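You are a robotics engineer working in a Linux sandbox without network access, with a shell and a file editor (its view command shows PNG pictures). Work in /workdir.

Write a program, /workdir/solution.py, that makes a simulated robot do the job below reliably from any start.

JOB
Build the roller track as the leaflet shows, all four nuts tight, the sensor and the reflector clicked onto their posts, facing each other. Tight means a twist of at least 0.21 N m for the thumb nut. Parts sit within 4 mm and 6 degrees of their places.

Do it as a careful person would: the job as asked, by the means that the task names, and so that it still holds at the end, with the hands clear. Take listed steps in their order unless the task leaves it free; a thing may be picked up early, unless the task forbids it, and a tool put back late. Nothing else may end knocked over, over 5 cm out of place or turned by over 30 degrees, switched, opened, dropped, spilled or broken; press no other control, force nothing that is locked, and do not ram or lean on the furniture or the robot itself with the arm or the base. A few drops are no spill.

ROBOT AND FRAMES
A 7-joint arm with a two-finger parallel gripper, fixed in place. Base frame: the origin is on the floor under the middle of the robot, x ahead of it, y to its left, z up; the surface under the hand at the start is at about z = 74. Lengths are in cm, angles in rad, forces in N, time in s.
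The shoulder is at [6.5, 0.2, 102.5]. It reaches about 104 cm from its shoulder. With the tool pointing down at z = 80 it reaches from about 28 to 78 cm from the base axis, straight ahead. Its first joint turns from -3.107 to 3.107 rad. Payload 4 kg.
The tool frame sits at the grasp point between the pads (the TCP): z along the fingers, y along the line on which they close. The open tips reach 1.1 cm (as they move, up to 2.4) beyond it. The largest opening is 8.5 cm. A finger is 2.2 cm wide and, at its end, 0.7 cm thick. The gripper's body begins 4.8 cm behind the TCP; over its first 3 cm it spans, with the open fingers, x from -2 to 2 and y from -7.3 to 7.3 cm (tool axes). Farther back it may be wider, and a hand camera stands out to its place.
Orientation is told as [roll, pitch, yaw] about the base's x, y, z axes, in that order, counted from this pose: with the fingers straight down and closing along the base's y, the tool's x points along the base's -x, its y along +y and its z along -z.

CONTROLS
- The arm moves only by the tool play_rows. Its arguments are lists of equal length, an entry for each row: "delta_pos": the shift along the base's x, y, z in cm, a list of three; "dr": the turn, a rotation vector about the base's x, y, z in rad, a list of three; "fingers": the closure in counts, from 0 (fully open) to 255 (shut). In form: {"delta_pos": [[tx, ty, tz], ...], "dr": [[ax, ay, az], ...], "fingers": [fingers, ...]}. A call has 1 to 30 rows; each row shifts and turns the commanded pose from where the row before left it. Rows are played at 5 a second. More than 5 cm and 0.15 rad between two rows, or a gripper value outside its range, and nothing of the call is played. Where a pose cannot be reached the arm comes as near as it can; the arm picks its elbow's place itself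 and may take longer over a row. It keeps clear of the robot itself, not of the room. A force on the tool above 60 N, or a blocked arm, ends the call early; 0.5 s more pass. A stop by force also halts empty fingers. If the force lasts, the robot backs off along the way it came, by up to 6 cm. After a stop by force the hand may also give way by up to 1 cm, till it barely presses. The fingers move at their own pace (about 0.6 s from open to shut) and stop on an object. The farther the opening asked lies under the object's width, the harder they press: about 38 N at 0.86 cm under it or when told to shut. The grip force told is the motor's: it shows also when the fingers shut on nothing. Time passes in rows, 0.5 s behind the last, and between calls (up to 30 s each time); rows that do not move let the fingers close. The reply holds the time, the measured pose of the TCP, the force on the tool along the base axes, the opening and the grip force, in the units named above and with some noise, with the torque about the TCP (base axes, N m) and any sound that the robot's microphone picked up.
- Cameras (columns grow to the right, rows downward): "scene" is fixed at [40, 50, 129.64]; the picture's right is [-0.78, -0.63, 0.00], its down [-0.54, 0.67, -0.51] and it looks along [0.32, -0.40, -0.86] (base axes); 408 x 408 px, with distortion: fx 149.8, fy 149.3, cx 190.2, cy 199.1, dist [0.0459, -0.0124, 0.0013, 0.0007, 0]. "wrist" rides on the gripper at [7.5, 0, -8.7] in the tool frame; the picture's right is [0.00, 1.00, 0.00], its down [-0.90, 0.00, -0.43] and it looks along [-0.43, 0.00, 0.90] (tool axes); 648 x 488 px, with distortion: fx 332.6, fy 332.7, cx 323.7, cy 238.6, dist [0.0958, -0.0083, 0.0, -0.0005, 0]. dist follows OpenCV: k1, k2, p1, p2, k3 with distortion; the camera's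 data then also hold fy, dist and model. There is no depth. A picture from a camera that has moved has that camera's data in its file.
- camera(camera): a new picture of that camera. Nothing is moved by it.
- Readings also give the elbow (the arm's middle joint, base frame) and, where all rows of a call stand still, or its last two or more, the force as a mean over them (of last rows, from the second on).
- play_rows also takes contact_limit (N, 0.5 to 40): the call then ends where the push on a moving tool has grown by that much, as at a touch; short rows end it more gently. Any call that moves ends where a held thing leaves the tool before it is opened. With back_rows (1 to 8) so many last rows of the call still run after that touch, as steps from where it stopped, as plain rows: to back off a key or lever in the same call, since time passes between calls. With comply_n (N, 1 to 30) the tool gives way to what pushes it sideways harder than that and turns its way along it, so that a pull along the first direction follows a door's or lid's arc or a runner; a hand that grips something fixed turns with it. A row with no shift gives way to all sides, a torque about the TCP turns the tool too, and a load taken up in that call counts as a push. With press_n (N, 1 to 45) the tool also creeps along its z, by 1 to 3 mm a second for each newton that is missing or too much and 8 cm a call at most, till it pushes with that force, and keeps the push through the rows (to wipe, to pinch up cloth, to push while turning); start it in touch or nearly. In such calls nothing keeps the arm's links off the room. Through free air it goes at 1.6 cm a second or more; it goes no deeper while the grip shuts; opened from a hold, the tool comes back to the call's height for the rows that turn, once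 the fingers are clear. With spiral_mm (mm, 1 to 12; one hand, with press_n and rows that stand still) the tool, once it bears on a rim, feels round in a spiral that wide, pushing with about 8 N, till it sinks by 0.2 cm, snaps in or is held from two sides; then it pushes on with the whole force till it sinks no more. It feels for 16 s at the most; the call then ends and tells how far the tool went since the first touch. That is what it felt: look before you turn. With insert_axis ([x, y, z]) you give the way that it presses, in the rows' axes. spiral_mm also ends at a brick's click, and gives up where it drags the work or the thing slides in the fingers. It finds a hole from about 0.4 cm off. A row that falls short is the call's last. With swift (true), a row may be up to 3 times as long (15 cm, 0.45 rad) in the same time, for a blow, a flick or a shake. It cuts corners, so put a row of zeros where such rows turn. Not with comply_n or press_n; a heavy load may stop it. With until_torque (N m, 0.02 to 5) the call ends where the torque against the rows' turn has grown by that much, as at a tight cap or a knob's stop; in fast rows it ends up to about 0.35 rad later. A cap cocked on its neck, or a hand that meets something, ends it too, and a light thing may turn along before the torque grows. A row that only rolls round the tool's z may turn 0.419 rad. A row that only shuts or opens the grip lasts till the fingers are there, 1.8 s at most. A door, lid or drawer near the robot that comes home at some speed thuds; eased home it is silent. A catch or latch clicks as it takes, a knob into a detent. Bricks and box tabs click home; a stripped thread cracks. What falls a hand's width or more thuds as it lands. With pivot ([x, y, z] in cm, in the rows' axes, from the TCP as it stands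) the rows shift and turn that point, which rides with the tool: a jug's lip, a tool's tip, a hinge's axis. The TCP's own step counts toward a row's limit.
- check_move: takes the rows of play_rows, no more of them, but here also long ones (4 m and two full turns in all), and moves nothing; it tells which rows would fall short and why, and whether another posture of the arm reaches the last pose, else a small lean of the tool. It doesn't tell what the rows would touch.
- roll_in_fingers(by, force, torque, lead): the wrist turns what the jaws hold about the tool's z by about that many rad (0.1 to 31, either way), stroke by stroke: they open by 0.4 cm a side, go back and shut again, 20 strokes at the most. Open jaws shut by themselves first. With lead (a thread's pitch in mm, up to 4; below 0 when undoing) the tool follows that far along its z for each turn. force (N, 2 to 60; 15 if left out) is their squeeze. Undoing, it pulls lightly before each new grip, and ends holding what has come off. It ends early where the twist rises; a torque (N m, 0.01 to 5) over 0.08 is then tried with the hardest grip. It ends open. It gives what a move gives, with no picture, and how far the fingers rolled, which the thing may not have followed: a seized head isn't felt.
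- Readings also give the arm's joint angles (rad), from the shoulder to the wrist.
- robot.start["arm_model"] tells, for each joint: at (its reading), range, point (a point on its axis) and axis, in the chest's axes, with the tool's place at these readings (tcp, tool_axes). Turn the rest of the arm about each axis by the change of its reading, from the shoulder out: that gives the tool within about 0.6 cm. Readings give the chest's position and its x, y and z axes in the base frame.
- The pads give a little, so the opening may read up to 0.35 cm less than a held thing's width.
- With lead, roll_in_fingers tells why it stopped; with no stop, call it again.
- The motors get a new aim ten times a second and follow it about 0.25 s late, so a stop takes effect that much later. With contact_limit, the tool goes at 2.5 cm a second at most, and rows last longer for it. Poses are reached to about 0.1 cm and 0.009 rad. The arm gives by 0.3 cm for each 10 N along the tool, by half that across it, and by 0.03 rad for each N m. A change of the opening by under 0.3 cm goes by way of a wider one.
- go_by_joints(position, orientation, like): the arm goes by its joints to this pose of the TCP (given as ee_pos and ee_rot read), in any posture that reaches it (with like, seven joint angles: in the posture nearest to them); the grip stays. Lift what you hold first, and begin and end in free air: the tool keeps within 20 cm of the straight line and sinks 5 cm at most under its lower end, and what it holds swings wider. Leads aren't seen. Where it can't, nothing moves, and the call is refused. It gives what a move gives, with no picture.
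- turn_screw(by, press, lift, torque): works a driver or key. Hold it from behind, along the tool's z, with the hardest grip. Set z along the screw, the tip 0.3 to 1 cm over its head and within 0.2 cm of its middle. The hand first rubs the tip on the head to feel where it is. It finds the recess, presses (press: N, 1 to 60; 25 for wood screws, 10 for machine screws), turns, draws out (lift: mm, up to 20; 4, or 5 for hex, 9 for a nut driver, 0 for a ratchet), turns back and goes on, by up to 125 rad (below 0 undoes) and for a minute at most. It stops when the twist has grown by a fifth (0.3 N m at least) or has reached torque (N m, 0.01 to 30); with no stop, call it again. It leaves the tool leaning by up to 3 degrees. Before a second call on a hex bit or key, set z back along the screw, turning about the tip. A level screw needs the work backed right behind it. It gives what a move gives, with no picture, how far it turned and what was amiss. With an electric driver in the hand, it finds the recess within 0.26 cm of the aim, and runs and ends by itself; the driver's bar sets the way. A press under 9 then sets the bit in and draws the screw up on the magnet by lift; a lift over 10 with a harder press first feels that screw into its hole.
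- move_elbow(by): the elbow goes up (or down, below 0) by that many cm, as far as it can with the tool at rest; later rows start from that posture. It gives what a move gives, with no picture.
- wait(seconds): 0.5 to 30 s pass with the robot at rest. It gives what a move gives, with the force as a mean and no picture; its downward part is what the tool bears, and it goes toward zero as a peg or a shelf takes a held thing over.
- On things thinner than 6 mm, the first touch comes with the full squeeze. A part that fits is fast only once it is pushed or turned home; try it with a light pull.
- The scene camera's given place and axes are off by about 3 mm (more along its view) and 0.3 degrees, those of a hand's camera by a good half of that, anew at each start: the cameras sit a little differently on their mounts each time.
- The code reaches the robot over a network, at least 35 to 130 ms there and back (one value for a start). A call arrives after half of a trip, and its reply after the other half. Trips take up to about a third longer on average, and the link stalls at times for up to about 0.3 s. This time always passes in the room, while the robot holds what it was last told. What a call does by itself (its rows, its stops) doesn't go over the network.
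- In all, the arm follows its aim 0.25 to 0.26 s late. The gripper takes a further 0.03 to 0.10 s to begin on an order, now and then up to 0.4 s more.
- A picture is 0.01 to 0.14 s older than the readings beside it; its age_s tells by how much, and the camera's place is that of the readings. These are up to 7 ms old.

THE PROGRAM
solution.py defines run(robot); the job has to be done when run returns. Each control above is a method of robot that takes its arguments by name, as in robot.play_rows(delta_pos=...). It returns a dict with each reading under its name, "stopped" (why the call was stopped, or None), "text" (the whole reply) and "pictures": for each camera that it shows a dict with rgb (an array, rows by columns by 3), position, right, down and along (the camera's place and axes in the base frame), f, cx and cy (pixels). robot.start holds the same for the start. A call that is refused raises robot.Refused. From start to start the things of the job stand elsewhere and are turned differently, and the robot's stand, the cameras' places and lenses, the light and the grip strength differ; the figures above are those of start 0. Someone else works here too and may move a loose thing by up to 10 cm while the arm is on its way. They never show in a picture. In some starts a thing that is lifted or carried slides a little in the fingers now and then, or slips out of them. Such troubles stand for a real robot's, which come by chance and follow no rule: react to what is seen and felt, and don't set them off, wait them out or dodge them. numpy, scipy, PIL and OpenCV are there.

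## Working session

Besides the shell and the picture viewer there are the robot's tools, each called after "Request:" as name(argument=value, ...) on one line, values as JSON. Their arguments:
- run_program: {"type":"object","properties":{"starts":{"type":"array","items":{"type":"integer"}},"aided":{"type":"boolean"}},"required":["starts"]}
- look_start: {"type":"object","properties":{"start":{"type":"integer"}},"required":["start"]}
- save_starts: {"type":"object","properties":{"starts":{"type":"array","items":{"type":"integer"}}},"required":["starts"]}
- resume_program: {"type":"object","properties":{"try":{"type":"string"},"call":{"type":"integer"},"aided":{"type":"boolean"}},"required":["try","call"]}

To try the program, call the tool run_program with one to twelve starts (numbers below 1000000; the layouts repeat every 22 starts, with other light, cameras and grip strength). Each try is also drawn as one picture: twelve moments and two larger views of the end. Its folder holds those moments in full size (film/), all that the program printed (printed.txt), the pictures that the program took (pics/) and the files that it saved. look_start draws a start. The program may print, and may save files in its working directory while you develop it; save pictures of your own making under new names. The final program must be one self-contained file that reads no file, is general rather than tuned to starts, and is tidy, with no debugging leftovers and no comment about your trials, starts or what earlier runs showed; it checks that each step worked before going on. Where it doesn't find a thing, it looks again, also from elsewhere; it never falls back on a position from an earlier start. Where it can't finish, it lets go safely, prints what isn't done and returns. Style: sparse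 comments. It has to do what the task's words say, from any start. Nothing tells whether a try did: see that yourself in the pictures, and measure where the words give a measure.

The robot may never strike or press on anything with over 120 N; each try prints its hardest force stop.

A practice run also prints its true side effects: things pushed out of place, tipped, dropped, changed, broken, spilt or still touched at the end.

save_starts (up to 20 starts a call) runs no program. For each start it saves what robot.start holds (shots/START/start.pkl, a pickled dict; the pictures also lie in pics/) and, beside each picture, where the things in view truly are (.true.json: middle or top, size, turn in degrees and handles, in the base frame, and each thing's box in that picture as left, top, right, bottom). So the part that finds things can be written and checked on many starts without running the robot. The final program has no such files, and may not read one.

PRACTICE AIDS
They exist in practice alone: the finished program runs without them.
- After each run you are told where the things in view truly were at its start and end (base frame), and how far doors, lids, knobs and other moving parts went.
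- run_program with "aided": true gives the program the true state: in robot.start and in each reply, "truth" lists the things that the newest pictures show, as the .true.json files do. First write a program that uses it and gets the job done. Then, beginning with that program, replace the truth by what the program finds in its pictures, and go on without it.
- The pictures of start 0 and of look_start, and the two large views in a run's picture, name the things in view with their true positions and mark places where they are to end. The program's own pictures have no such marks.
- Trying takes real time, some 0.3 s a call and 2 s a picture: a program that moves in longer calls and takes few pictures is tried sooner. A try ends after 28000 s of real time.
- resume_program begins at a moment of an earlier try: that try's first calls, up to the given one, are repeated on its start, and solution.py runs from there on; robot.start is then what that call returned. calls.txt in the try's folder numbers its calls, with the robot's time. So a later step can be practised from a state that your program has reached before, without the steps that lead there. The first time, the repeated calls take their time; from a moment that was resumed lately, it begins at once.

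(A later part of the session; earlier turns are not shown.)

Request:
run_program(starts=[0,1,3,4,5,7,8,10,12,14,17,21], aided=true)

```text
start 0: the program ran to its end; ended at 1192 s after 625 calls; force stops 0; side effects: none; picture: runs/025_start0/film.png
truly, at the start (base frame, cm): track frame middle [51.1, 6.2, 78.4], turned -87.0 degrees; steel roller middle [30.8, -4.7, 75.2], turned -78.0 degrees; steel roller middle [40.9, -24.6, 76.4], turned -97.0 degrees; steel roller middle [51.9, -25.9, 76.4], turned -97.0 degrees; steel roller middle [62.0, -34.2, 76.3], turned 85.0 degrees; brake roller middle [46.4, -25.2, 76.4], turned -97.0 degrees; steel roller middle [70.2, -12.4, 75.2], turned -91.0 degrees; guide rail middle [49.5, 29.4, 75.1], turned 0.0 degrees; guide rail middle [59.2, 39.0, 75.1], turned -5.0 degrees; end stop middle [32.3, 17.2, 76.7], turned 6.0 degrees; thumb nut middle [56.8, 46.7, 74.9], turned 158.0 degrees; thumb nut middle [45.1, 54.0, 74.9], turned -35.0 degrees; thumb nut middle [64.9, 45.4, 74.9], turned -116.0 degrees; thumb nut middle [73.9, 31.2, 74.9], turned 51.0 degrees; light sensor middle [34.3, 38.0, 76.1], turned -78.0 degrees; reflector middle [37.5, 47.5, 76.1], turned 155.0 degrees
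truly, at the end (base frame, cm): track frame middle [51.1, 6.2, 78.4], turned -87.0 degrees; steel roller middle [51.6, -4.8, 78.8], turned 3.0 degrees; steel roller middle [50.5, 15.2, 78.8], turned 3.0 degrees; steel roller middle [50.8, 10.2, 78.8], turned 3.0 degrees; steel roller middle [51.1, 5.2, 78.8], turned -177.0 degrees; brake roller middle [51.4, 0.2, 78.8], turned 3.0 degrees; steel roller middle [50.3, 20.2, 78.8], turned 3.0 degrees; guide rail middle [60.0, 8.1, 80.5], turned 94.0 degrees; guide rail middle [42.0, 7.2, 80.5], turned 93.0 degrees; end stop middle [51.8, -8.1, 79.7], turned -87.0 degrees; thumb nut middle [42.4, -2.8, 83.1], turned 3.0 degrees; thumb nut middle [59.5, 18.1, 83.1], turned -77.0 degrees; thumb nut middle [60.6, -1.9, 83.1], turned -165.0 degrees; thumb nut middle [41.4, 17.1, 83.1], turned -123.0 degrees; light sensor middle [63.8, 6.3, 82.9], turned -87.0 degrees; reflector middle [38.7, 5.0, 82.9], turned -87.0 degrees
nut 1: the thumb nut slipped out of the fingers
nut 2: the thumb nut slipped out of the fingers
nut 3: the thumb nut slipped out of the fingers
nut 4: the thumb nut slipped out of the fingers
reflector: the reflector slipped out of the fingers
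sensor: the light sensor slipped out of the fingers
The roller track is built.

start 1: the program ran to its end; ended at 1508 s after 768 calls; force stops 0; side effects: none; picture: runs/025_start1/film.png
truly, at the start (base frame, cm): track frame middle [55.5, 17.1, 78.4], turned -91.0 degrees; steel roller middle [34.5, -11.1, 75.2], turned -81.0 degrees; steel roller middle [44.7, -15.2, 76.4], turned -76.0 degrees; steel roller middle [55.4, -12.6, 76.4], turned -76.0 degrees; steel roller middle [60.8, -11.2, 76.4], turned -76.0 degrees; brake roller middle [50.1, -13.9, 76.4], turned -76.0 degrees; steel roller middle [72.3, -9.7, 75.2], turned -166.0 degrees; guide rail middle [53.1, 41.1, 75.1], turned 12.0 degrees; guide rail middle [62.1, 49.8, 75.1], turned -7.0 degrees; end stop middle [37.6, 23.5, 76.7], turned 9.0 degrees; thumb nut middle [44.3, 55.9, 74.9], turned -88.0 degrees; thumb nut middle [75.5, 39.2, 74.9], turned 108.0 degrees; thumb nut middle [73.2, 28.2, 74.9], turned 47.0 degrees; thumb nut middle [61.3, 72.6, 74.9], turned 80.0 degrees; light sensor middle [65.9, 59.2, 76.1], turned -41.0 degrees; reflector middle [43.6, 60.9, 76.1], turned 177.0 degrees
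truly, at the end (base frame, cm): track frame middle [55.5, 17.1, 78.4], turned -91.0 degrees; steel roller middle [55.6, 6.0, 78.8], turned -1.0 degrees; steel roller middle [55.8, 25.9, 78.8], turned -1.0 degrees; steel roller middle [55.7, 20.9, 78.8], turned -1.0 degrees; steel roller middle [55.4, 16.0, 78.8], turned -1.0 degrees; brake roller middle [55.3, 10.9, 78.8], turned -1.0 degrees; steel roller middle [55.9, 30.9, 78.8], turned 179.0 degrees; guide rail middle [64.5, 18.5, 80.5], turned 90.0 degrees; guide rail middle [46.5, 18.6, 80.5], turned -91.0 degrees; end stop middle [55.5, 2.6, 79.7], turned -91.0 degrees; thumb nut middle [64.7, 28.4, 83.1], turned -135.0 degrees; thumb nut middle [46.5, 28.6, 83.1], turned 102.0 degrees; thumb nut middle [64.5, 8.4, 83.1], turned 35.0 degrees; thumb nut middle [46.3, 8.6, 83.1], turned 33.0 degrees; light sensor middle [68.3, 16.3, 82.9], turned -90.0 degrees; reflector middle [43.1, 16.6, 82.9], turned -91.0 degrees
nut 1: the thumb nut slipped out of the fingers
nut 2: the thumb nut slipped out of the fingers
nut 3: the thumb nut slipped out of the fingers
nut 4: the thumb nut slipped out of the fingers
nut 4: the thumb nut is not where it was
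reflector: the reflector slipped out of the fingers
sensor: the light sensor slipped out of the fingers
sensor: no light sensor is in sight
The roller track is built.

start 3: the program ran to its end; ended at 1592 s after 765 calls; force stops 0; side effects: none; picture: runs/025_start3/film.png
truly, at the start (base frame, cm): track frame middle [64.0, 5.7, 78.4], turned 85.0 degrees; steel roller middle [51.8, -24.5, 76.4], turned -96.0 degrees; steel roller middle [57.3, -25.1, 76.4], turned -96.0 degrees; steel roller middle [68.2, -26.3, 76.4], turned -96.0 degrees; steel roller middle [73.7, -26.9, 76.4], turned -96.0 degrees; brake roller middle [62.7, -25.7, 76.4], turned -96.0 degrees; steel roller middle [85.8, -30.1, 75.2], turned 52.0 degrees; guide rail middle [59.3, 27.0, 75.1], turned -1.0 degrees; guide rail middle [66.1, 37.4, 75.1], turned 6.0 degrees; end stop middle [44.3, 5.3, 76.7], turned -5.0 degrees; thumb nut middle [74.7, 50.0, 74.9], turned -146.0 degrees; thumb nut middle [47.5, 32.0, 74.9], turned -80.0 degrees; thumb nut middle [42.5, 35.9, 74.9], turned -18.0 degrees; thumb nut middle [58.1, 55.7, 74.9], turned 13.0 degrees; light sensor middle [46.5, 45.4, 76.1], turned 92.0 degrees; reflector middle [61.0, 46.6, 76.1], turned -33.0 degrees
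truly, at the end (base frame, cm): track frame middle [64.0, 5.7, 78.4], turned 85.0 degrees; steel roller middle [62.9, -8.2, 78.8], turned -5.0 degrees; steel roller middle [63.3, -3.2, 78.8], turned -5.0 degrees; steel roller middle [63.8, 1.8, 78.8], turned -4.0 degrees; steel roller middle [64.1, 6.7, 78.8], turned -5.0 degrees; brake roller middle [64.6, 11.8, 78.8], turned -5.0 degrees; steel roller middle [64.8, 16.8, 78.8], turned -5.0 degrees; guide rail middle [72.8, 3.6, 80.5], turned 85.0 degrees; guide rail middle [54.8, 4.9, 80.5], turned -95.0 degrees; end stop middle [65.2, 20.0, 79.7], turned -95.0 degrees; thumb nut middle [72.1, -6.4, 83.1], turned -176.0 degrees; thumb nut middle [59.0, 9.9, 79.5], turned 39.0 degrees; thumb nut middle [53.9, -4.9, 83.1], turned -72.0 degrees; thumb nut middle [55.6, 15.0, 83.1], turned -22.0 degrees; light sensor middle [51.3, 7.3, 82.9], turned 85.0 degrees; reflector middle [76.4, 5.3, 82.9], turned 86.0 degrees
nut 1: the thumb nut slipped out of the fingers
nut 2: the thumb nut slipped out of the fingers
nut 3: the thumb nut slipped out of the fingers
nut 4: no thumb nut is in sight
nut 4: no thumb nut is in sight
nut 4: no thumb nut is in sight
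nut 4: no thumb nut is in sight
nut 4: no thumb nut is in sight
nut 4: no thumb nut is in sight
nut 4: no thumb nut is in sight
nut 4: no thumb nut is in sight
reflector: the reflector slipped out of the fingers
sensor: the light sensor slipped out of the fingers
sensor: no light sensor is in sight
Not done: nut 4

start 4: the program ran to its end; ended at 2686 s after 1210 calls; force stops 0; side effects: none; picture: runs/025_start4/film.png
truly, at the start (base frame, cm): track frame middle [66.4, -1.0, 78.4], turned 93.0 degrees; steel roller middle [42.4, -32.4, 75.2], turned 91.0 degrees; steel roller middle [51.5, -32.4, 76.4], turned -91.0 degrees; steel roller middle [62.5, -32.6, 76.4], turned -91.0 degrees; steel roller middle [68.0, -32.7, 76.4], turned -91.0 degrees; brake roller middle [57.0, -32.5, 76.4], turned -91.0 degrees; steel roller middle [82.1, -32.5, 75.2], turned -77.0 degrees; guide rail middle [57.5, 25.2, 75.1], turned -5.0 degrees; guide rail middle [58.1, 47.5, 75.1], turned 81.0 degrees; end stop middle [47.7, -9.9, 76.7], turned -3.0 degrees; thumb nut middle [48.0, 16.5, 74.9], turned -150.0 degrees; thumb nut middle [79.1, 26.2, 74.9], turned 174.0 degrees; thumb nut middle [69.7, 30.6, 74.9], turned 0.0 degrees; thumb nut middle [67.3, 36.1, 74.9], turned -148.0 degrees; light sensor middle [68.1, 50.2, 76.1], turned 41.0 degrees; reflector middle [41.4, 46.2, 76.1], turned 162.0 degrees
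truly, at the end (base frame, cm): track frame middle [66.5, -1.0, 78.4], turned 93.0 degrees; steel roller middle [67.4, -14.9, 78.8], turned -177.0 degrees; steel roller middle [67.1, -10.0, 78.8], turned 3.0 degrees; steel roller middle [66.9, -4.9, 78.8], turned 3.0 degrees; steel roller middle [66.6, 0.0, 78.8], turned 3.0 degrees; brake roller middle [66.2, 5.1, 78.8], turned 3.0 degrees; steel roller middle [66.0, 10.1, 78.8], turned 3.0 degrees; guide rail middle [57.3, -2.8, 80.5], turned -87.0 degrees; guide rail middle [75.6, -2.0, 80.5], turned -87.0 degrees; end stop middle [65.8, 13.4, 79.7], turned 93.0 degrees; thumb nut middle [58.0, -12.9, 83.1], turned 119.0 degrees; thumb nut middle [76.2, -11.9, 83.1], turned -179.0 degrees; thumb nut middle [60.6, 6.7, 77.4], turned 172.0 degrees; thumb nut middle [56.9, 7.1, 83.1], turned -175.0 degrees; light sensor middle [53.7, -1.1, 82.9], turned 93.0 degrees; reflector middle [78.8, 0.3, 82.9], turned 93.0 degrees
nut 1: the thumb nut slipped out of the fingers
nut 1: the thumb nut is not where it was
nut 1: it does not go into its place
nut 1: it does not go into its place
nut 1: it does not go into its place
nut 1: it does not go into its place
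nut 1: it does not go into its place
nut 1: it does not go into its place
nut 2: the thumb nut slipped out of the fingers
nut 3: the thumb nut slipped out of the fingers
nut 4: no thumb nut is in sight
nut 4: no thumb nut is in sight
nut 4: no thumb nut is in sight
nut 4: no thumb nut is in sight
nut 4: no thumb nut is in sight
nut 4: no thumb nut is in sight
nut 4: no thumb nut is in sight
nut 4: no thumb nut is in sight
reflector: the reflector slipped out of the fingers
sensor: the light sensor slipped out of the fingers
Not done: nut 1, nut 4

start 5: the program ran to its end; ended at 3050 s after 1185 calls; force stops 0; side effects: none; picture: runs/025_start5/film.png
truly, at the start (base frame, cm): track frame middle [67.8, 1.9, 78.4], turned -91.0 degrees; steel roller middle [45.3, -15.1, 75.2], turned 92.0 degrees; steel roller middle [56.9, -25.5, 76.4], turned -93.0 degrees; steel roller middle [67.9, -26.1, 76.4], turned -93.0 degrees; steel roller middle [72.8, -36.1, 76.0], turned 87.0 degrees; brake roller middle [62.4, -25.8, 76.4], turned -93.0 degrees; steel roller middle [78.9, -26.7, 76.4], turned -93.0 degrees; guide rail middle [56.0, 23.2, 75.1], turned 5.0 degrees; guide rail middle [59.9, 28.3, 75.1], turned 0.0 degrees; end stop middle [45.3, 5.3, 76.7], turned 24.0 degrees; thumb nut middle [49.7, 43.4, 74.9], turned -144.0 degrees; thumb nut middle [47.1, 37.5, 74.9], turned 139.0 degrees; thumb nut middle [64.5, 34.9, 74.9], turned -65.0 degrees; thumb nut middle [78.7, 29.6, 74.9], turned 85.0 degrees; light sensor middle [76.0, 23.2, 76.1], turned -127.0 degrees; reflector middle [50.0, 52.8, 76.1], turned 131.0 degrees
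truly, at the end (base frame, cm): track frame middle [66.6, 1.9, 78.4], turned -91.0 degrees; steel roller middle [66.8, 15.9, 78.8], turned 179.0 degrees; steel roller middle [66.8, 10.8, 78.8], turned 0.0 degrees; steel roller middle [66.5, 5.7, 78.8], turned -1.0 degrees; steel roller middle [66.6, -9.2, 78.8], turned 179.0 degrees; brake roller middle [66.7, -4.2, 78.8], turned -1.0 degrees; steel roller middle [66.5, 0.7, 78.8], turned -1.0 degrees; guide rail middle [57.6, 3.5, 80.5], turned 89.0 degrees; guide rail middle [75.7, 3.3, 80.5], turned 89.0 degrees; end stop middle [66.5, -12.5, 79.7], turned 89.0 degrees; thumb nut middle [75.6, -6.8, 83.1], turned 150.0 degrees; thumb nut middle [75.9, 13.2, 83.1], turned 109.0 degrees; thumb nut middle [70.2, 5.4, 74.9], turned -43.0 degrees; light sensor middle [79.3, 1.1, 83.0], turned -89.0 degrees; roller track leaflet middle [96.2, 6.0, 87.3], turned -94.0 degrees; roller rest middle [65.1, -25.9, 75.2], turned -93.0 degrees
rail 2: the guide rail is not where it was
nut 1: the thumb nut slipped out of the fingers
nut 2: the thumb nut slipped out of the fingers
nut 3: the thumb nut slipped out of the fingers
nut 4: no thumb nut is in sight
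nut 4: no thumb nut is in sight
nut 4: no thumb nut is in sight
nut 4: no thumb nut is in sight
nut 4: no thumb nut is in sight
nut 4: no thumb nut is in sight
nut 4: no thumb nut is in sight
nut 4: no thumb nut is in sight
reflector: the reflector slipped out of the fingers
reflector: it does not go into its place
reflector: it does not go into its place
reflector: it does not go into its place
reflector: it does not go into its place
reflector: it does not go into its place
reflector: it does not go into its place
reflector: it does not go into its place
sensor: the light sensor slipped out of the fingers
sensor: no way was found to grip the light sensor
sensor: no way was found to grip the light sensor
sensor: no way was found to grip the light sensor
sensor: no light sensor could be gripped for mounting
sensor: no way was found to grip the light sensor
sensor: no way was found to grip the light sensor
sensor: no way was found to grip the light sensor
Not done: nut 4, reflector, sensor

start 7: the program ran to its end; ended at 1671 s after 791 calls; force stops 0; side effects: none; picture: runs/025_start7/film.png
truly, at the start (base frame, cm): track frame middle [53.7, 11.8, 78.4], turned -96.0 degrees; steel roller middle [39.4, -17.3, 76.4], turned -87.0 degrees; steel roller middle [45.0, -21.4, 76.4], turned -88.0 degrees; steel roller middle [56.0, -20.9, 76.4], turned -88.0 degrees; steel roller middle [61.7, -27.1, 76.3], turned -90.0 degrees; brake roller middle [50.5, -21.1, 76.4], turned -88.0 degrees; steel roller middle [74.6, -24.0, 75.2], turned -135.0 degrees; guide rail middle [51.9, 33.1, 75.1], turned 0.0 degrees; guide rail middle [62.0, 43.2, 75.1], turned 2.0 degrees; end stop middle [33.8, 12.2, 76.7], turned 12.0 degrees; thumb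 nut middle [58.8, 57.2, 74.9], turned -8.0 degrees; thumb nut middle [43.4, 41.5, 74.9], turned -58.0 degrees; thumb nut middle [44.7, 62.6, 74.9], turned -58.0 degrees; thumb nut middle [33.5, 32.5, 74.9], turned -91.0 degrees; light sensor middle [46.1, 68.4, 76.1], turned -179.0 degrees; reflector middle [41.9, 55.2, 76.1], turned 146.0 degrees
truly, at the end (base frame, cm): track frame middle [53.7, 11.8, 78.4], turned -96.0 degrees; steel roller middle [53.9, 15.7, 78.8], turned -5.0 degrees; steel roller middle [55.0, 25.6, 78.8], turned -6.0 degrees; steel roller middle [54.5, 20.7, 78.8], turned -5.0 degrees; steel roller middle [53.5, 10.6, 78.8], turned -6.0 degrees; brake roller middle [53.1, 5.7, 78.8], turned -6.0 degrees; steel roller middle [52.6, 0.7, 78.8], turned 174.0 degrees; guide rail middle [44.7, 14.0, 80.5], turned 85.0 degrees; guide rail middle [62.8, 12.4, 80.5], turned 84.0 degrees; end stop middle [52.1, -2.6, 79.7], turned -96.0 degrees; thumb nut middle [45.7, 24.0, 83.1], turned -23.0 degrees; thumb nut middle [59.9, 12.6, 79.3], turned -95.0 degrees; thumb nut middle [61.9, 2.3, 83.1], turned -108.0 degrees; thumb nut middle [63.8, 22.2, 83.1], turned -111.0 degrees; light sensor middle [66.3, 9.9, 82.9], turned -96.0 degrees; reflector middle [41.3, 12.4, 82.9], turned -95.0 degrees
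nut 1: the thumb nut slipped out of the fingers
nut 2: the thumb nut slipped out of the fingers
nut 3: the thumb nut slipped out of the fingers
nut 4: no thumb nut is in sight
nut 4: no thumb nut is in sight
nut 4: no thumb nut is in sight
nut 4: no thumb nut is in sight
nut 4: no thumb nut is in sight
nut 4: no thumb nut is in sight
nut 4: no thumb nut is in sight
nut 4: no thumb nut is in sight
reflector: the reflector slipped out of the fingers
sensor: the light sensor slipped out of the fingers
sensor: something is in the way of the fingers at the light sensor
sensor: no way was found to grip the light sensor
Not done: nut 4

start 8: the program ran to its end; ended at 1969 s after 914 calls; force stops 0; side effects: rt mirror on the floor; picture: runs/025_start8/film.png
truly, at the start (base frame, cm): track frame middle [58.5, 20.0, 78.4], turned -90.0 degrees; steel roller middle [34.5, -19.7, 75.2], turned 94.0 degrees; steel roller middle [43.8, -12.5, 76.4], turned -91.0 degrees; steel roller middle [54.8, -12.7, 76.4], turned -91.0 degrees; steel roller middle [60.3, -12.8, 76.4], turned -91.0 degrees; brake roller middle [49.3, -12.6, 76.4], turned -91.0 degrees; steel roller middle [75.3, 3.4, 75.2], turned -88.0 degrees; guide rail middle [56.8, 40.6, 75.1], turned -2.0 degrees; guide rail middle [71.5, 55.4, 75.1], turned -18.0 degrees; end stop middle [41.9, 18.4, 76.7], turned -174.0 degrees; thumb nut middle [39.6, 46.2, 74.9], turned -87.0 degrees; thumb nut middle [59.4, 69.2, 74.9], turned 88.0 degrees; thumb nut middle [44.5, 48.5, 74.9], turned -46.0 degrees; thumb nut middle [48.3, 72.0, 74.9], turned -98.0 degrees; light sensor middle [48.3, 55.9, 76.1], turned 12.0 degrees; reflector middle [39.7, 61.6, 76.1], turned 157.0 degrees
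truly, at the end (base frame, cm): track frame middle [58.5, 20.0, 78.4], turned -90.0 degrees; steel roller middle [58.7, 8.9, 78.8], turned -180.0 degrees; steel roller middle [58.5, 33.9, 78.8], turned 0.0 degrees; steel roller middle [58.5, 28.9, 78.8], turned 0.0 degrees; steel roller middle [58.6, 23.9, 78.8], turned 0.0 degrees; brake roller middle [58.6, 13.9, 78.8], turned 0.0 degrees; steel roller middle [58.5, 18.9, 78.8], turned -180.0 degrees; guide rail middle [67.6, 21.3, 80.5], turned -90.0 degrees; guide rail middle [49.5, 21.3, 80.5], turned 90.0 degrees; end stop middle [58.6, 5.6, 79.7], turned 90.0 degrees; thumb nut middle [49.4, 31.4, 83.1], turned -75.0 degrees; thumb nut middle [52.9, 21.6, 74.9], turned 119.0 degrees; thumb nut middle [67.6, 31.4, 83.1], turned -61.0 degrees; thumb nut middle [67.6, 11.4, 83.1], turned -64.0 degrees; light sensor middle [71.3, 19.4, 82.9], turned -90.0 degrees; reflector middle [16.8, 20.3, 0.9], turned 171.0 degrees
nut 1: the thumb nut slipped out of the fingers
nut 2: the thumb nut slipped out of the fingers
nut 3: the thumb nut slipped out of the fingers
nut 4: the thumb nut slipped out of the fingers
nut 4: no thumb nut is in sight
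nut 4: no thumb nut is in sight
nut 4: no thumb nut is in sight
nut 4: no thumb nut is in sight
nut 4: no thumb nut is in sight
nut 4: no thumb nut is in sight
nut 4: no thumb nut is in sight
reflector: the reflector slipped out of the fingers
reflector: no reflector is in sight
reflector: no reflector is in sight
reflector: no reflector is in sight
reflector: no reflector is in sight
reflector: no reflector is in sight
reflector: no reflector is in sight
reflector: no reflector is in sight
sensor: the light sensor slipped out of the fingers
Not done: nut 4, reflector

start 10: the program ran to its end; ended at 1587 s after 791 calls; force stops 0; side effects: rt nut1 on the floor; picture: runs/025_start10/film.png
truly, at the start (base frame, cm): track frame middle [30.5, -49.6, 78.4], turned -132.0 degrees; steel roller middle [-5.0, -56.9, 76.4], turned -132.0 degrees; steel roller middle [-0.9, -60.5, 76.4], turned -132.0 degrees; steel roller middle [7.3, -67.9, 76.4], turned -132.0 degrees; steel roller middle [11.4, -71.5, 76.4], turned -132.0 degrees; brake roller middle [3.2, -64.2, 76.4], turned -132.0 degrees; steel roller middle [20.8, -80.6, 75.2], turned -101.0 degrees; guide rail middle [43.4, -32.5, 75.1], turned -41.0 degrees; guide rail middle [50.5, -21.0, 75.1], turned -48.0 degrees; end stop middle [15.4, -36.0, 76.7], turned 149.0 degrees; thumb nut middle [61.8, -14.3, 74.9], turned 7.0 degrees; thumb nut middle [38.6, -5.8, 74.9], turned 109.0 degrees; thumb nut middle [54.1, 4.2, 74.9], turned -6.0 degrees; thumb nut middle [50.9, -29.3, 74.9], turned 13.0 degrees; light sensor middle [54.9, -5.2, 76.1], turned 142.0 degrees; reflector middle [68.6, -20.1, 76.1], turned -1.0 degrees
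truly, at the end (base frame, cm): track frame middle [30.5, -49.6, 78.4], turned -132.0 degrees; steel roller middle [39.6, -39.1, 78.8], turned -42.0 degrees; steel roller middle [36.3, -42.8, 78.8], turned -42.0 degrees; steel roller middle [33.1, -46.8, 78.8], turned -42.0 degrees; steel roller middle [29.8, -50.4, 78.8], turned -42.0 degrees; brake roller middle [26.3, -54.0, 78.8], turned -41.0 degrees; steel roller middle [23.1, -58.0, 78.8], turned -42.0 degrees; guide rail middle [24.7, -42.4, 80.5], turned 48.0 degrees; guide rail middle [38.2, -54.5, 80.5], turned 48.0 degrees; end stop middle [20.9, -60.3, 79.7], turned -132.0 degrees; thumb nut middle [31.2, -35.0, 83.1], turned -119.0 degrees; thumb nut middle [31.6, -62.0, 83.1], turned -77.0 degrees; thumb nut middle [44.8, -47.1, 83.1], turned -7.0 degrees; light sensor middle [39.6, -58.5, 82.9], turned -132.0 degrees; reflector middle [20.8, -41.8, 82.9], turned -131.0 degrees; roller track leaflet middle [56.9, -63.9, 87.3], turned -129.0 degrees
nut 1: the thumb nut is not where it was
nut 1: the thumb nut slipped out of the fingers
nut 2: the thumb nut slipped out of the fingers
nut 3: the thumb nut slipped out of the fingers
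nut 4: no thumb nut is in sight
nut 4: no thumb nut is in sight
nut 4: no thumb nut is in sight
nut 4: no thumb nut is in sight
nut 4: no thumb nut is in sight
nut 4: no thumb nut is in sight
nut 4: no thumb nut is in sight
nut 4: no thumb nut is in sight
reflector: the reflector slipped out of the fingers
sensor: the light sensor slipped out of the fingers
Not done: nut 4

start 12: the program ran to its end; ended at 1510 s after 647 calls; force stops 0; side effects: none; picture: runs/025_start12/film.png
truly, at the start (base frame, cm): track frame middle [52.7, -1.5, 78.4], turned 99.0 degrees; steel roller middle [35.7, -34.0, 76.4], turned -98.0 degrees; steel roller middle [41.2, -34.8, 76.4], turned -98.0 degrees; steel roller middle [73.0, -33.2, 75.2], turned -80.0 degrees; steel roller middle [57.5, -37.2, 76.4], turned -98.0 degrees; brake roller middle [46.6, -35.6, 76.4], turned -98.0 degrees; steel roller middle [63.0, -38.0, 76.4], turned -98.0 degrees; guide rail middle [40.5, 37.2, 75.1], turned -82.0 degrees; guide rail middle [65.6, 30.3, 75.1], turned 8.0 degrees; end stop middle [32.4, 8.3, 76.7], turned -1.0 degrees; thumb nut middle [63.9, 20.3, 74.9], turned 53.0 degrees; thumb nut middle [32.3, 21.2, 74.9], turned -15.0 degrees; thumb nut middle [58.5, 48.0, 74.9], turned -74.0 degrees; thumb nut middle [49.9, 45.6, 74.9], turned 80.0 degrees; light sensor middle [49.1, 37.3, 76.1], turned -84.0 degrees; reflector middle [61.8, 37.0, 76.1], turned -16.0 degrees
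truly, at the end (base frame, cm): track frame middle [52.7, -1.5, 78.4], turned 99.0 degrees; steel roller middle [54.6, -15.3, 78.8], turned 9.0 degrees; steel roller middle [54.1, -10.3, 78.8], turned 9.0 degrees; steel roller middle [51.0, 9.5, 78.8], turned 9.0 degrees; steel roller middle [53.4, -5.4, 78.8], turned 9.0 degrees; brake roller middle [51.9, 4.5, 78.8], turned 9.0 degrees; steel roller middle [52.6, -0.3, 78.8], turned 9.0 degrees; guide rail middle [61.8, -1.6, 80.5], turned 98.0 degrees; guide rail middle [43.9, -4.1, 80.5], turned -81.0 degrees; end stop middle [50.6, 12.7, 79.7], turned -81.0 degrees; thumb nut middle [67.8, 20.0, 74.9], turned 106.0 degrees; thumb nut middle [45.4, -14.1, 83.1], turned -82.0 degrees; thumb nut middle [42.4, 5.7, 83.1], turned -108.0 degrees; thumb nut middle [63.4, -11.4, 83.1], turned -2.0 degrees; light sensor middle [40.0, -2.8, 82.9], turned 98.0 degrees; reflector middle [64.9, 1.0, 82.9], turned 99.0 degrees
nut 1: the thumb nut slipped out of the fingers
nut 2: the thumb nut slipped out of the fingers
nut 3: the thumb nut slipped out of the fingers
nut 4: no way was found to grip the thumb nut
nut 4: no way was found to grip the thumb nut
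nut 4: no way was found to grip the thumb nut
nut 4: no way was found to grip the thumb nut
nut 4: no way was found to grip the thumb nut
nut 4: no way was found to grip the thumb nut
nut 4: no way was found to grip the thumb nut
nut 4: no way was found to grip the thumb nut
reflector: the reflector slipped out of the fingers
sensor: the light sensor slipped out of the fingers
Not done: nut 4

start 14: the program ran to its end; ended at 1403 s after 663 calls; force stops 0; side effects: none; picture: runs/025_start14/film.png
truly, at the start (base frame, cm): track frame middle [60.2, 6.4, 78.4], turned -97.0 degrees; steel roller middle [40.7, -26.5, 76.4], turned -90.0 degrees; steel roller middle [35.5, -25.3, 75.2], turned -87.0 degrees; steel roller middle [57.2, -26.5, 76.4], turned -90.0 degrees; steel roller middle [62.7, -26.5, 76.4], turned -90.0 degrees; brake roller middle [73.1, -33.2, 75.2], turned 95.0 degrees; steel roller middle [68.2, -26.5, 76.4], turned -90.0 degrees; guide rail middle [75.0, 47.4, 75.1], turned 0.0 degrees; guide rail middle [53.8, 59.6, 75.1], turned -7.0 degrees; end stop middle [41.0, 4.6, 76.7], turned 3.0 degrees; thumb nut middle [51.3, 40.1, 74.9], turned -16.0 degrees; thumb nut middle [36.1, 31.5, 74.9], turned -39.0 degrees; thumb nut middle [53.6, 28.2, 74.9], turned -154.0 degrees; thumb nut middle [80.0, 30.8, 74.9], turned 90.0 degrees; light sensor middle [38.0, 37.5, 76.1], turned 166.0 degrees; reflector middle [48.1, 51.1, 76.1], turned -122.0 degrees
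truly, at the end (base frame, cm): track frame middle [60.2, 6.4, 78.4], turned -97.0 degrees; steel roller middle [61.7, 20.3, 78.8], turned -7.0 degrees; steel roller middle [61.2, 15.3, 78.8], turned -7.0 degrees; steel roller middle [60.7, 10.3, 78.8], turned -7.0 degrees; steel roller middle [60.1, 5.4, 78.8], turned -7.0 degrees; brake roller middle [59.5, 0.4, 78.8], turned 173.0 degrees; steel roller middle [58.9, -4.6, 78.8], turned -7.0 degrees; guide rail middle [51.4, 9.0, 80.5], turned -97.0 degrees; guide rail middle [69.3, 6.6, 80.5], turned -96.0 degrees; end stop middle [58.5, -7.8, 79.7], turned -97.0 degrees; thumb nut middle [70.5, 16.7, 83.1], turned -52.0 degrees; thumb nut middle [68.2, -3.2, 83.1], turned -87.0 degrees; thumb nut middle [60.2, 22.9, 74.9], turned -117.0 degrees; thumb nut middle [52.5, 18.8, 83.1], turned 83.0 degrees; light sensor middle [72.8, 4.3, 82.9], turned -97.0 degrees; reflector middle [47.8, 7.3, 82.9], turned -97.0 degrees
nut 1: the thumb nut slipped out of the fingers
nut 2: the thumb nut slipped out of the fingers
nut 3: the thumb nut slipped out of the fingers
nut 4: the thumb nut slipped out of the fingers
nut 4: no way was found to grip the thumb nut
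nut 4: no way was found to grip the thumb nut
nut 4: no way was found to grip the thumb nut
nut 4: no way was found to grip the thumb nut
nut 4: no way was found to grip the thumb nut
nut 4: no way was found to grip the thumb nut
nut 4: no way was found to grip the thumb nut
reflector: the reflector slipped out of the fingers
sensor: the light sensor slipped out of the fingers
Not done: nut 4

start 17: the program ran to its end; ended at 1679 s after 764 calls; force stops 0; side effects: track bench folding rule was pushed out of place; picture: runs/025_start17/film.png
truly, at the start (base frame, cm): track frame middle [52.8, 14.8, 78.4], turned -83.0 degrees; steel roller middle [30.3, -5.4, 75.2], turned -96.0 degrees; steel roller middle [42.7, -20.7, 76.4], turned -74.0 degrees; steel roller middle [53.3, -17.8, 76.4], turned -74.0 degrees; steel roller middle [58.6, -16.3, 76.4], turned -74.0 degrees; brake roller middle [48.0, -19.2, 76.4], turned -74.0 degrees; steel roller middle [63.9, -14.8, 76.4], turned -74.0 degrees; guide rail middle [50.2, 38.4, 75.1], turned 1.0 degrees; guide rail middle [46.7, 43.9, 75.1], turned 0.0 degrees; end stop middle [34.0, 23.2, 76.7], turned -6.0 degrees; thumb nut middle [54.2, 59.8, 74.9], turned -135.0 degrees; thumb nut middle [65.0, 49.2, 74.9], turned 158.0 degrees; thumb nut middle [46.4, 60.0, 74.9], turned 70.0 degrees; thumb nut middle [33.9, 48.7, 74.9], turned 38.0 degrees; light sensor middle [31.7, 36.4, 76.1], turned -91.0 degrees; reflector middle [68.7, 41.6, 76.1], turned 92.0 degrees
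truly, at the end (base frame, cm): track frame middle [52.8, 14.8, 78.4], turned -83.0 degrees; steel roller middle [54.1, 3.8, 78.8], turned 7.0 degrees; steel roller middle [50.9, 28.6, 78.8], turned 7.0 degrees; steel roller middle [51.6, 23.7, 78.8], turned 7.0 degrees; steel roller middle [52.4, 18.7, 78.8], turned 7.0 degrees; brake roller middle [53.5, 8.7, 78.8], turned 7.0 degrees; steel roller middle [53.0, 13.7, 78.8], turned 7.0 degrees; guide rail middle [61.7, 17.4, 80.5], turned 97.0 degrees; guide rail middle [43.6, 15.2, 80.5], turned 97.0 degrees; end stop middle [54.4, 0.5, 79.7], turned -83.0 degrees; thumb nut middle [44.8, 5.2, 83.1], turned -172.0 degrees; thumb nut middle [42.4, 25.1, 83.1], turned 143.0 degrees; thumb nut middle [62.8, 7.3, 83.1], turned 23.0 degrees; thumb nut middle [60.5, 27.2, 83.1], turned 7.0 degrees; light sensor middle [56.0, 16.7, 80.1], turned -83.0 degrees; reflector middle [40.5, 12.8, 82.9], turned -83.0 degrees
nut 1: the thumb nut slipped out of the fingers
nut 2: the thumb nut slipped out of the fingers
nut 3: the thumb nut slipped out of the fingers
nut 4: the thumb nut slipped out of the fingers
reflector: the reflector slipped out of the fingers
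sensor: the light sensor slipped out of the fingers
sensor: no light sensor is in sight
sensor: the fingers missed the light sensor
sensor: the fingers missed the light sensor
sensor: the fingers missed the light sensor
sensor: the fingers missed the light sensor
sensor: the fingers missed the light sensor
sensor: the light sensor is not where it was
Not done: sensor

start 21: the program ran to its end; ended at 1509 s after 728 calls; force stops 0; side effects: none; picture: runs/025_start21/film.png
truly, at the start (base frame, cm): track frame middle [60.5, 22.1, 78.4], turned -90.0 degrees; steel roller middle [50.8, -12.3, 76.4], turned -95.0 degrees; steel roller middle [56.2, -12.8, 76.4], turned -95.0 degrees; steel roller middle [67.2, -13.9, 76.4], turned -95.0 degrees; steel roller middle [72.7, -14.4, 76.4], turned -95.0 degrees; brake roller middle [61.7, -13.4, 76.4], turned -95.0 degrees; steel roller middle [83.7, -15.2, 75.2], turned 64.0 degrees; guide rail middle [53.5, 42.0, 75.1], turned -1.0 degrees; guide rail middle [62.6, 46.8, 75.1], turned -178.0 degrees; end stop middle [37.2, 18.4, 76.7], turned -8.0 degrees; thumb nut middle [43.5, 56.5, 74.9], turned -66.0 degrees; thumb nut middle [58.9, 60.0, 74.9], turned -67.0 degrees; thumb nut middle [36.6, 58.0, 74.9], turned -9.0 degrees; thumb nut middle [68.0, 60.4, 74.9], turned -110.0 degrees; light sensor middle [43.1, 62.0, 76.1], turned 116.0 degrees; reflector middle [45.0, 48.1, 76.1], turned 97.0 degrees
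truly, at the end (base frame, cm): track frame middle [60.5, 22.1, 78.4], turned -90.0 degrees; steel roller middle [60.5, 31.1, 78.8], turned 0.0 degrees; steel roller middle [60.5, 36.1, 78.8], turned 0.0 degrees; steel roller middle [60.6, 26.1, 78.8], turned 0.0 degrees; steel roller middle [60.6, 21.1, 78.8], turned 0.0 degrees; brake roller middle [60.4, 16.1, 78.8], turned 0.0 degrees; steel roller middle [60.2, 11.0, 78.8], turned 0.0 degrees; guide rail middle [51.4, 23.7, 80.5], turned -90.0 degrees; guide rail middle [69.5, 23.4, 80.5], turned -90.0 degrees; end stop middle [60.4, 7.8, 79.7], turned -90.0 degrees; thumb nut middle [69.6, 33.5, 83.1], turned -98.0 degrees; thumb nut middle [69.5, 13.5, 83.1], turned -98.0 degrees; thumb nut middle [33.8, 60.4, 75.4], turned 44.0 degrees; thumb nut middle [51.4, 33.6, 83.1], turned -142.0 degrees; light sensor middle [73.2, 21.5, 82.9], turned -90.0 degrees; reflector middle [48.0, 21.6, 82.9], turned -90.0 degrees
nut 1: the thumb nut slipped out of the fingers
nut 2: the thumb nut slipped out of the fingers
nut 3: the thumb nut slipped out of the fingers
nut 4: no thumb nut is in sight
nut 4: no thumb nut is in sight
nut 4: no thumb nut is in sight
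nut 4: no thumb nut is in sight
nut 4: no thumb nut is in sight
nut 4: no thumb nut is in sight
nut 4: no way was found to grip the thumb nut
nut 4: the thumb nut is not where it was
reflector: the reflector slipped out of the fingers
sensor: the light sensor slipped out of the fingers
sensor: the light sensor is not where it was
Not done: nut 4
```

```bash
cd /workdir; for d in runs/025*; do echo "## $d"; grep -E "DROP|FAILED" $d/log.txt | cut -c1-220; done
```

```text
## runs/025_start0
  450.9 DROP nut 1 T 3.0 from [56.7, 46.8, 74.9] hand [59.9, 21.5, 87.1] [('thumb nut', [60.5, 27.7, 74.9], -153.0, 180, 'F', [-20.9, 10.7, 0.9])]
  577.8 DROP nut 2 T 1.2 from [64.8, 45.5, 74.9] hand [64.7, 45.4, 83.4] []
  679.8 DROP nut 3 T 2.4 from [73.9, 31.3, 74.9] hand [59.2, 25.0, 87.2] [('thumb nut', [70.6, 13.4, 74.9], 10.0, 0, 'F', [-6.0, 20.0, 0.9])]
  821.2 DROP nut 4 T 3.2 from [60.3, 27.9, 74.9] hand [58.7, 30.7, 84.4] [('thumb nut', [61.6, 28.8, 74.9], -166.0, 180, 'F', [-21.9, 11.8, 0.9]), ('thumb nut', [59.5, 18.1, 83.1], -77.0, 0, 'F', [-11.3, 9.1, 9.1])]
 1002.6 DROP reflector T 0.6 from [37.4, 47.6, 76.1] hand [37.4, 47.6, 81.7] []
 1130.1 DROP sensor T 1.0 from [33.8, 38.0, 76.1] hand [33.8, 38.1, 81.4] []
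## runs/025_start1
  411.1 DROP nut 1 T 2.6 from [44.3, 55.9, 74.9] hand [57.3, 41.7, 87.2] [('thumb nut', [55.4, 44.3, 74.9], -119.0, 0, 'F', [-27.3, -0.4, 0.9]), ('thumb nut', [61.3, 72.6, 74.9], 80.0, 0, 'F', [-55.7, 5.3, 0.9])]
  535.2 DROP nut 2 T 1.8 from [73.2, 28.1, 74.9] hand [72.4, 25.9, 87.2] [('thumb nut', [72.9, 27.2, 74.9], 38.0, 0, 'F', [-10.4, 17.3, 0.9])]
  628.9 DROP nut 3 T 1.0 from [75.5, 39.1, 74.9] hand [75.0, 38.8, 80.1] []
  780.2 DROP nut 4 T 2.0 from [61.3, 72.6, 74.9] hand [53.3, 62.1, 84.0] [('thumb nut', [64.7, 28.4, 83.1], -134.0, 0, 'F', [-11.5, 9.1, 9.1]), ('thumb nut', [64.5, 8.4, 83.1], 35.0, 0, 'F', [8.5, 9.1, 9.1]), ('thumb nut
  988.7 DROP reflector T 1.2 from [43.6, 60.9, 76.1] hand [43.7, 60.9, 85.4] [('reflector', [43.0, 64.3, 74.9], -161.0, 90, 'F', [-47.2, -13.0, 0.9])]
 1229.6 DROP sensor T 3.4 from [65.6, 58.9, 76.1] hand [68.8, 23.2, 87.6] [('light sensor', [69.3, 29.9, 75.4], 132.0, 90, 'F', [-13.1, 13.7, 1.4])]
## runs/025_start10
  480.1 DROP nut 1 T 1.8 from [50.8, -29.2, 74.9] hand [50.0, -32.9, 87.2] []
  600.3 DROP nut 2 T 1.2 from [38.5, -5.9, 74.9] hand [38.4, -5.7, 83.6] [('thumb nut', [134.1, -17.9, 1.4], 1.0, 90, 'F', [-92.3, 56.7, -72.6])]
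  730.8 DROP nut 3 T 1.4 from [62.6, -23.8, 74.9] hand [62.5, -23.7, 87.2] [('thumb nut', [61.6, -22.8, 75.4], 52.0, 90, 'F', [-40.7, 5.6, 1.4])]
 1261.4 FAILED nut 4
 1288.0 DROP reflector T 3.6 from [68.6, -20.1, 76.1] hand [54.8, -33.3, 87.7] [('reflector', [57.0, -30.7, 74.9], -51.0, 90, 'F', [-31.7, 7.4, 0.9])]
 1444.6 DROP sensor T 1.4 from [55.1, -4.8, 76.1] hand [55.1, -4.7, 89.3] [('light sensor', [56.5, -7.9, 75.5], -26.0, 90, 'F', [-48.5, -8.1, 1.5])]
## runs/025_start12
  456.7 DROP nut 1 T 0.8 from [49.8, 45.7, 74.9] hand [49.8, 45.7, 79.9] [('thumb nut', [53.1, 41.4, 74.9], -8.0, 180, 'F', [42.3, -6.9, 0.9])]
  583.0 DROP nut 2 T 1.4 from [63.9, 20.3, 74.9] hand [63.9, 20.3, 87.2] [('thumb nut', [67.8, 20.0, 74.9], 106.0, 180, 'F', [18.9, -18.2, 0.9])]
  726.0 DROP nut 3 T 1.6 from [53.0, 41.4, 74.9] hand [52.4, 42.6, 84.7] [('thumb nut', [51.2, 41.0, 74.9], -21.0, 180, 'F', [42.2, -5.0, 0.9])]
 1244.5 FAILED nut 4
 1281.6 DROP reflector T 3.0 from [61.7, 37.0, 76.1] hand [64.9, 26.3, 87.6] [('reflector', [64.7, 27.3, 76.1], 21.0, 0, 'F', [26.6, -16.2, 2.1])]
 1406.7 DROP sensor T 3.6 from [48.8, 37.2, 76.1] hand [50.4, 25.8, 89.3] [('light sensor', [50.7, 26.2, 76.1], -115.0, 0, 'F', [27.7, -2.2, 2.1])]
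## runs/025_start14
  438.4 DROP nut 1 T 2.2 from [36.1, 31.6, 74.9] hand [46.4, 30.3, 87.2] [('thumb nut', [45.5, 30.5, 74.9], -41.0, 0, 'F', [-22.2, -17.3, 0.9])]
  559.5 DROP nut 2 T 0.8 from [45.4, 30.5, 74.8] hand [45.4, 30.5, 79.7] []
  657.5 DROP nut 3 T 1.2 from [53.6, 28.3, 74.9] hand [53.6, 28.4, 83.4] [('thumb nut', [70.5, 16.7, 83.1], -52.0, 0, 'F', [-11.4, 9.1, 9.1]), ('thumb nut', [57.2, 24.7, 74.9], -113.0, 180, 'F', [-17.8, -5.0, 0.9])]
  825.6 DROP nut 4 T 1.6 from [57.2, 24.8, 74.8] hand [57.5, 26.1, 85.5] [('thumb nut', [60.2, 22.9, 74.9], -117.0, 180, 'F', [-16.3, -1.8, 0.9]), ('thumb nut', [70.5, 16.7, 83.1], -52.0, 0, 'F', [-11.4, 9.1, 9.1])]
 1143.4 FAILED nut 4
 1177.7 DROP reflector T 0.4 from [48.1, 51.1, 76.1] hand [48.1, 51.2, 81.5] []
 1253.7 DROP sensor T 4.0 from [38.0, 37.9, 76.1] hand [58.5, 25.4, 89.2] [('light sensor', [58.2, 25.6, 76.1], -145.0, 0, 'F', [-18.8, -4.2, 2.1])]
## runs/025_start17
  479.9 DROP nut 1 T 0.8 from [33.9, 48.7, 74.9] hand [34.0, 48.7, 79.8] [('thumb nut', [54.2, 59.8, 74.9], -135.0, 0, 'F', [-44.5, 6.7, 0.9]), ('thumb nut', [46.4, 60.0, 74.9], 70.0, 0, 'F', [-45.6, -1.0, 0.9])]
  593.7 DROP nut 2 T 0.6 from [46.4, 60.0, 74.9] hand [46.3, 60.0, 79.9] [('thumb nut', [60.5, 27.2, 83.1], 7.0, 0, 'F', [-11.4, 9.1, 9.1])]
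  695.0 DROP nut 3 T 2.8 from [65.0, 49.2, 74.9] hand [55.7, 45.7, 79.5] [('thumb nut', [56.5, 46.0, 74.9], 152.0, 0, 'F', [-30.5, 7.4, 0.9])]
  831.9 DROP nut 4 T 0.8 from [54.2, 59.8, 74.9] hand [53.9, 59.5, 79.9] [('thumb nut', [62.8, 7.3, 83.1], 23.0, 0, 'F', [8.6, 9.0, 9.1])]
  977.7 DROP reflector T 2.4 from [68.7, 41.6, 76.1] hand [65.7, 37.5, 89.2] [('reflector', [48.8, 38.6, 74.9], -138.0, 90, 'F', [-24.1, -1.2, 0.9])]
 1195.5 DROP sensor T 3.8 from [31.3, 36.4, 76.1] hand [60.9, 18.4, 87.8] [('light sensor', [56.0, 16.7, 80.1], -83.0, 90, 'F', [-1.5, 3.4, 6.1])]
 1675.8 FAILED sensor
## runs/025_start21
  421.2 DROP nut 1 T 0.6 from [36.6, 58.1, 74.9] hand [36.4, 58.0, 79.8] [('thumb nut', [33.8, 60.4, 75.4], 44.0, 90, 'F', [-38.1, -26.8, 1.4])]
  547.3 DROP nut 2 T 3.0 from [58.9, 60.0, 74.9] hand [51.5, 49.6, 79.4] [('thumb nut', [69.6, 33.5, 83.1], -98.0, 0, 'F', [-11.4, 9.1, 9.1]), ('thumb nut', [51.5, 50.4, 74.9], -69.0, 0, 'F', [-28.2, -9.1, 0.9])]
  675.8 DROP nut 3 T 0.6 from [68.0, 60.5, 74.9] hand [67.2, 59.7, 80.0] [('thumb nut', [69.5, 13.5, 83.1], -98.0, 0, 'F', [8.6, 9.1, 9.1]), ('thumb nut', [67.9, 60.8, 74.9], -113.0, 0, 'F', [-38.6, 7.3, 0.9])]
 1225.0 FAILED nut 4
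 1246.6 DROP reflector T 1.4 from [45.0, 48.2, 76.1] hand [44.8, 48.3, 87.7] [('reflector', [45.2, 48.5, 76.1], 98.0, 0, 'F', [-26.2, -15.4, 2.1])]
 1328.7 DROP sensor T 4.0 from [43.4, 62.2, 76.1] hand [43.7, 59.4, 85.5] [('light sensor', [42.4, 60.5, 75.4], 6.0, 72, 'F', [-38.2, -18.2, 1.4])]
## runs/025_start3
  459.0 DROP nut 1 T 0.6 from [42.6, 35.9, 74.9] hand [42.6, 35.8, 79.7] []
  553.1 DROP nut 2 T 3.6 from [47.5, 32.1, 74.8] hand [55.7, 15.0, 87.6] [('thumb nut', [59.1, 9.9, 79.6], 41.0, 59, 'F', [3.8, 5.2, 5.6])]
  729.2 DROP nut 3 T 0.8 from [74.7, 50.0, 74.9] hand [74.1, 49.6, 79.8] [('thumb nut', [74.6, 49.6, 74.9], -143.0, 0, 'F', [44.6, -7.0, 0.9])]
 1172.2 FAILED nut 4
 1204.0 DROP reflector T 2.2 from [61.1, 46.5, 76.1] hand [60.4, 46.6, 85.7] [('reflector', [60.6, 46.5, 76.1], -22.0, 0, 'F', [40.4, 6.8, 2.1])]
 1338.7 DROP sensor T 3.4 from [46.9, 45.4, 76.1] hand [53.0, 13.6, 89.2] [('light sensor', [44.6, 3.5, 75.4], 141.0, 90, 'F', [-3.8, 19.2, 1.4])]
## runs/025_start4
  474.9 DROP nut 1 T 4.0 from [48.1, 16.5, 74.9] hand [58.1, -12.9, 87.4] [('thumb nut', [58.0, -12.9, 83.1], -177.0, 0, 'F', [-11.4, 9.1, 9.1])]
 1540.5 FAILED nut 1
 1588.9 DROP nut 2 T 3.0 from [68.0, 26.0, 74.9] hand [57.0, 7.1, 87.5] [('thumb nut', [60.6, 6.7, 77.4], 172.0, 77, 'F', [8.1, 5.5, 3.4])]
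 1715.8 DROP nut 3 T 3.6 from [79.1, 26.1, 74.9] hand [69.6, 22.1, 79.5] [('thumb nut', [69.1, 20.4, 75.4], 172.0, 90, 'F', [21.3, -3.8, 1.4])]
 2333.4 FAILED nut 4
 2359.4 DROP reflector T 2.2 from [41.5, 46.1, 76.1] hand [50.3, 41.5, 88.7] [('reflector', [48.0, 43.1, 76.1], 151.0, 0, 'F', [45.1, 16.1, 2.1])]
 2477.9 DROP sensor T 0.6 from [68.4, 49.9, 76.1] hand [67.8, 49.9, 81.3] [('light sensor', [64.8, 51.6, 75.5], 89.0, 90, 'F', [52.7, -1.2, 1.5])]
## runs/025_start5
  495.2 DROP nut 1 T 2.2 from [49.7, 43.4, 74.9] hand [58.1, 37.1, 87.1] [('thumb nut', [55.9, 39.1, 74.9], -164.0, 0, 'F', [-37.1, -11.2, 0.9]), ('thumb nut', [78.7, 29.6, 74.9], 85.0, 0, 'F', [-27.9, 11.8, 0.9])]
  617.5 DROP nut 2 T 3.2 from [64.5, 34.9, 74.9] hand [74.8, 7.9, 87.6] [('thumb nut', [70.2, 5.4, 74.9], -43.0, 180, 'F', [-3.6, 3.6, 0.9])]
  740.2 DROP nut 3 T 1.2 from [78.7, 29.6, 74.9] hand [78.1, 29.3, 84.0] []
 1224.2 FAILED nut 4
 1256.1 DROP reflector T 3.0 from [50.1, 52.8, 76.1] hand [52.7, 46.7, 89.4] [('reflector', [40.7, 64.9, 74.9], 122.0, 90, 'F', [-62.6, -26.8, 0.9])]
 2424.1 FAILED reflector
 2477.1 DROP sensor T 3.8 from [75.7, 23.4, 76.1] hand [78.8, 1.1, 89.2] [('light sensor', [79.3, 1.1, 83.0], -89.0, 0, 'F', [0.6, 12.7, 9.0])]
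 3032.9 FAILED sensor
## runs/025_start7
  439.8 DROP nut 1 T 2.4 from [43.4, 41.4, 74.9] hand [54.4, 33.3, 87.1] [('thumb nut', [54.2, 33.9, 74.9], -76.0, 0, 'F', [-22.2, -1.6, 0.9])]
  566.2 DROP nut 2 T 3.0 from [54.2, 33.8, 74.9] hand [61.7, 9.4, 87.2] [('thumb nut', [59.9, 12.6, 79.3], -96.0, 90, 'F', [-1.5, 6.1, 5.3])]
  709.4 DROP nut 3 T 1.8 from [58.8, 57.1, 74.9] hand [53.9, 52.0, 84.1] [('thumb nut', [55.9, 53.9, 74.9], -3.0, 0, 'F', [-42.2, -1.9, 0.9])]
 1139.9 FAILED nut 4
 1163.9 DROP reflector T 4.0 from [41.9, 55.1, 76.1] hand [46.6, 32.7, 89.2] [('reflector', [48.4, 37.8, 74.9], -175.0, 90, 'F', [-25.4, -7.8, 0.9])]
 1345.5 DROP sensor T 2.6 from [46.0, 68.7, 76.1] hand [44.6, 66.9, 85.9] [('light sensor', [36.0, 73.5, 75.4], 67.0, 90, 'F', [-59.7, -23.7, 1.4])]
## runs/025_start8
  501.1 DROP nut 1 T 3.0 from [39.6, 46.3, 74.9] hand [61.7, 36.3, 87.1] [('thumb nut', [58.0, 49.1, 74.9], 123.0, 180, 'F', [-29.1, -0.5, 0.9])]
  637.3 DROP nut 2 T 2.4 from [48.4, 72.0, 74.9] hand [44.0, 57.8, 84.0] [('thumb nut', [45.2, 60.7, 74.9], -110.0, 0, 'F', [-40.7, -13.3, 0.9])]
  781.5 DROP nut 3 T 3.8 from [59.4, 69.1, 74.9] hand [49.9, 46.7, 79.4] [('thumb nut', [50.0, 47.9, 74.9], 135.0, 0, 'F', [-27.9, -8.5, 0.9]), ('thumb nut', [67.6, 31.4, 83.1], -61.0, 0, 'F', [-11.3, 9.1, 9.1])]
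 1056.2 DROP nut 4 T 3.0 from [50.0, 48.0, 74.9] hand [52.4, 21.2, 87.7] [('thumb nut', [52.9, 21.6, 74.9], 119.0, 0, 'F', [-1.6, -5.7, 0.9]), ('thumb nut', [67.6, 31.4, 83.1], -61.0, 0, 'F', [-11.3, 9.1, 9.1]), ('thumb 
 1360.5 FAILED nut 4
 1388.9 DROP reflector T 1.8 from [39.7, 61.6, 76.1] hand [40.7, 59.7, 89.2] [('reflector', [16.8, 20.3, 0.9], 171.0, 90, 'F', [-0.2, -41.8, -73.1])]
 1749.7 FAILED reflector
 1792.4 DROP sensor T 3.8 from [48.4, 55.5, 76.1] hand [57.8, 35.8, 87.8] [('light sensor', [56.5, 46.6, 75.5], -60.0, 90, 'F', [-26.5, -2.0, 1.5])]
```

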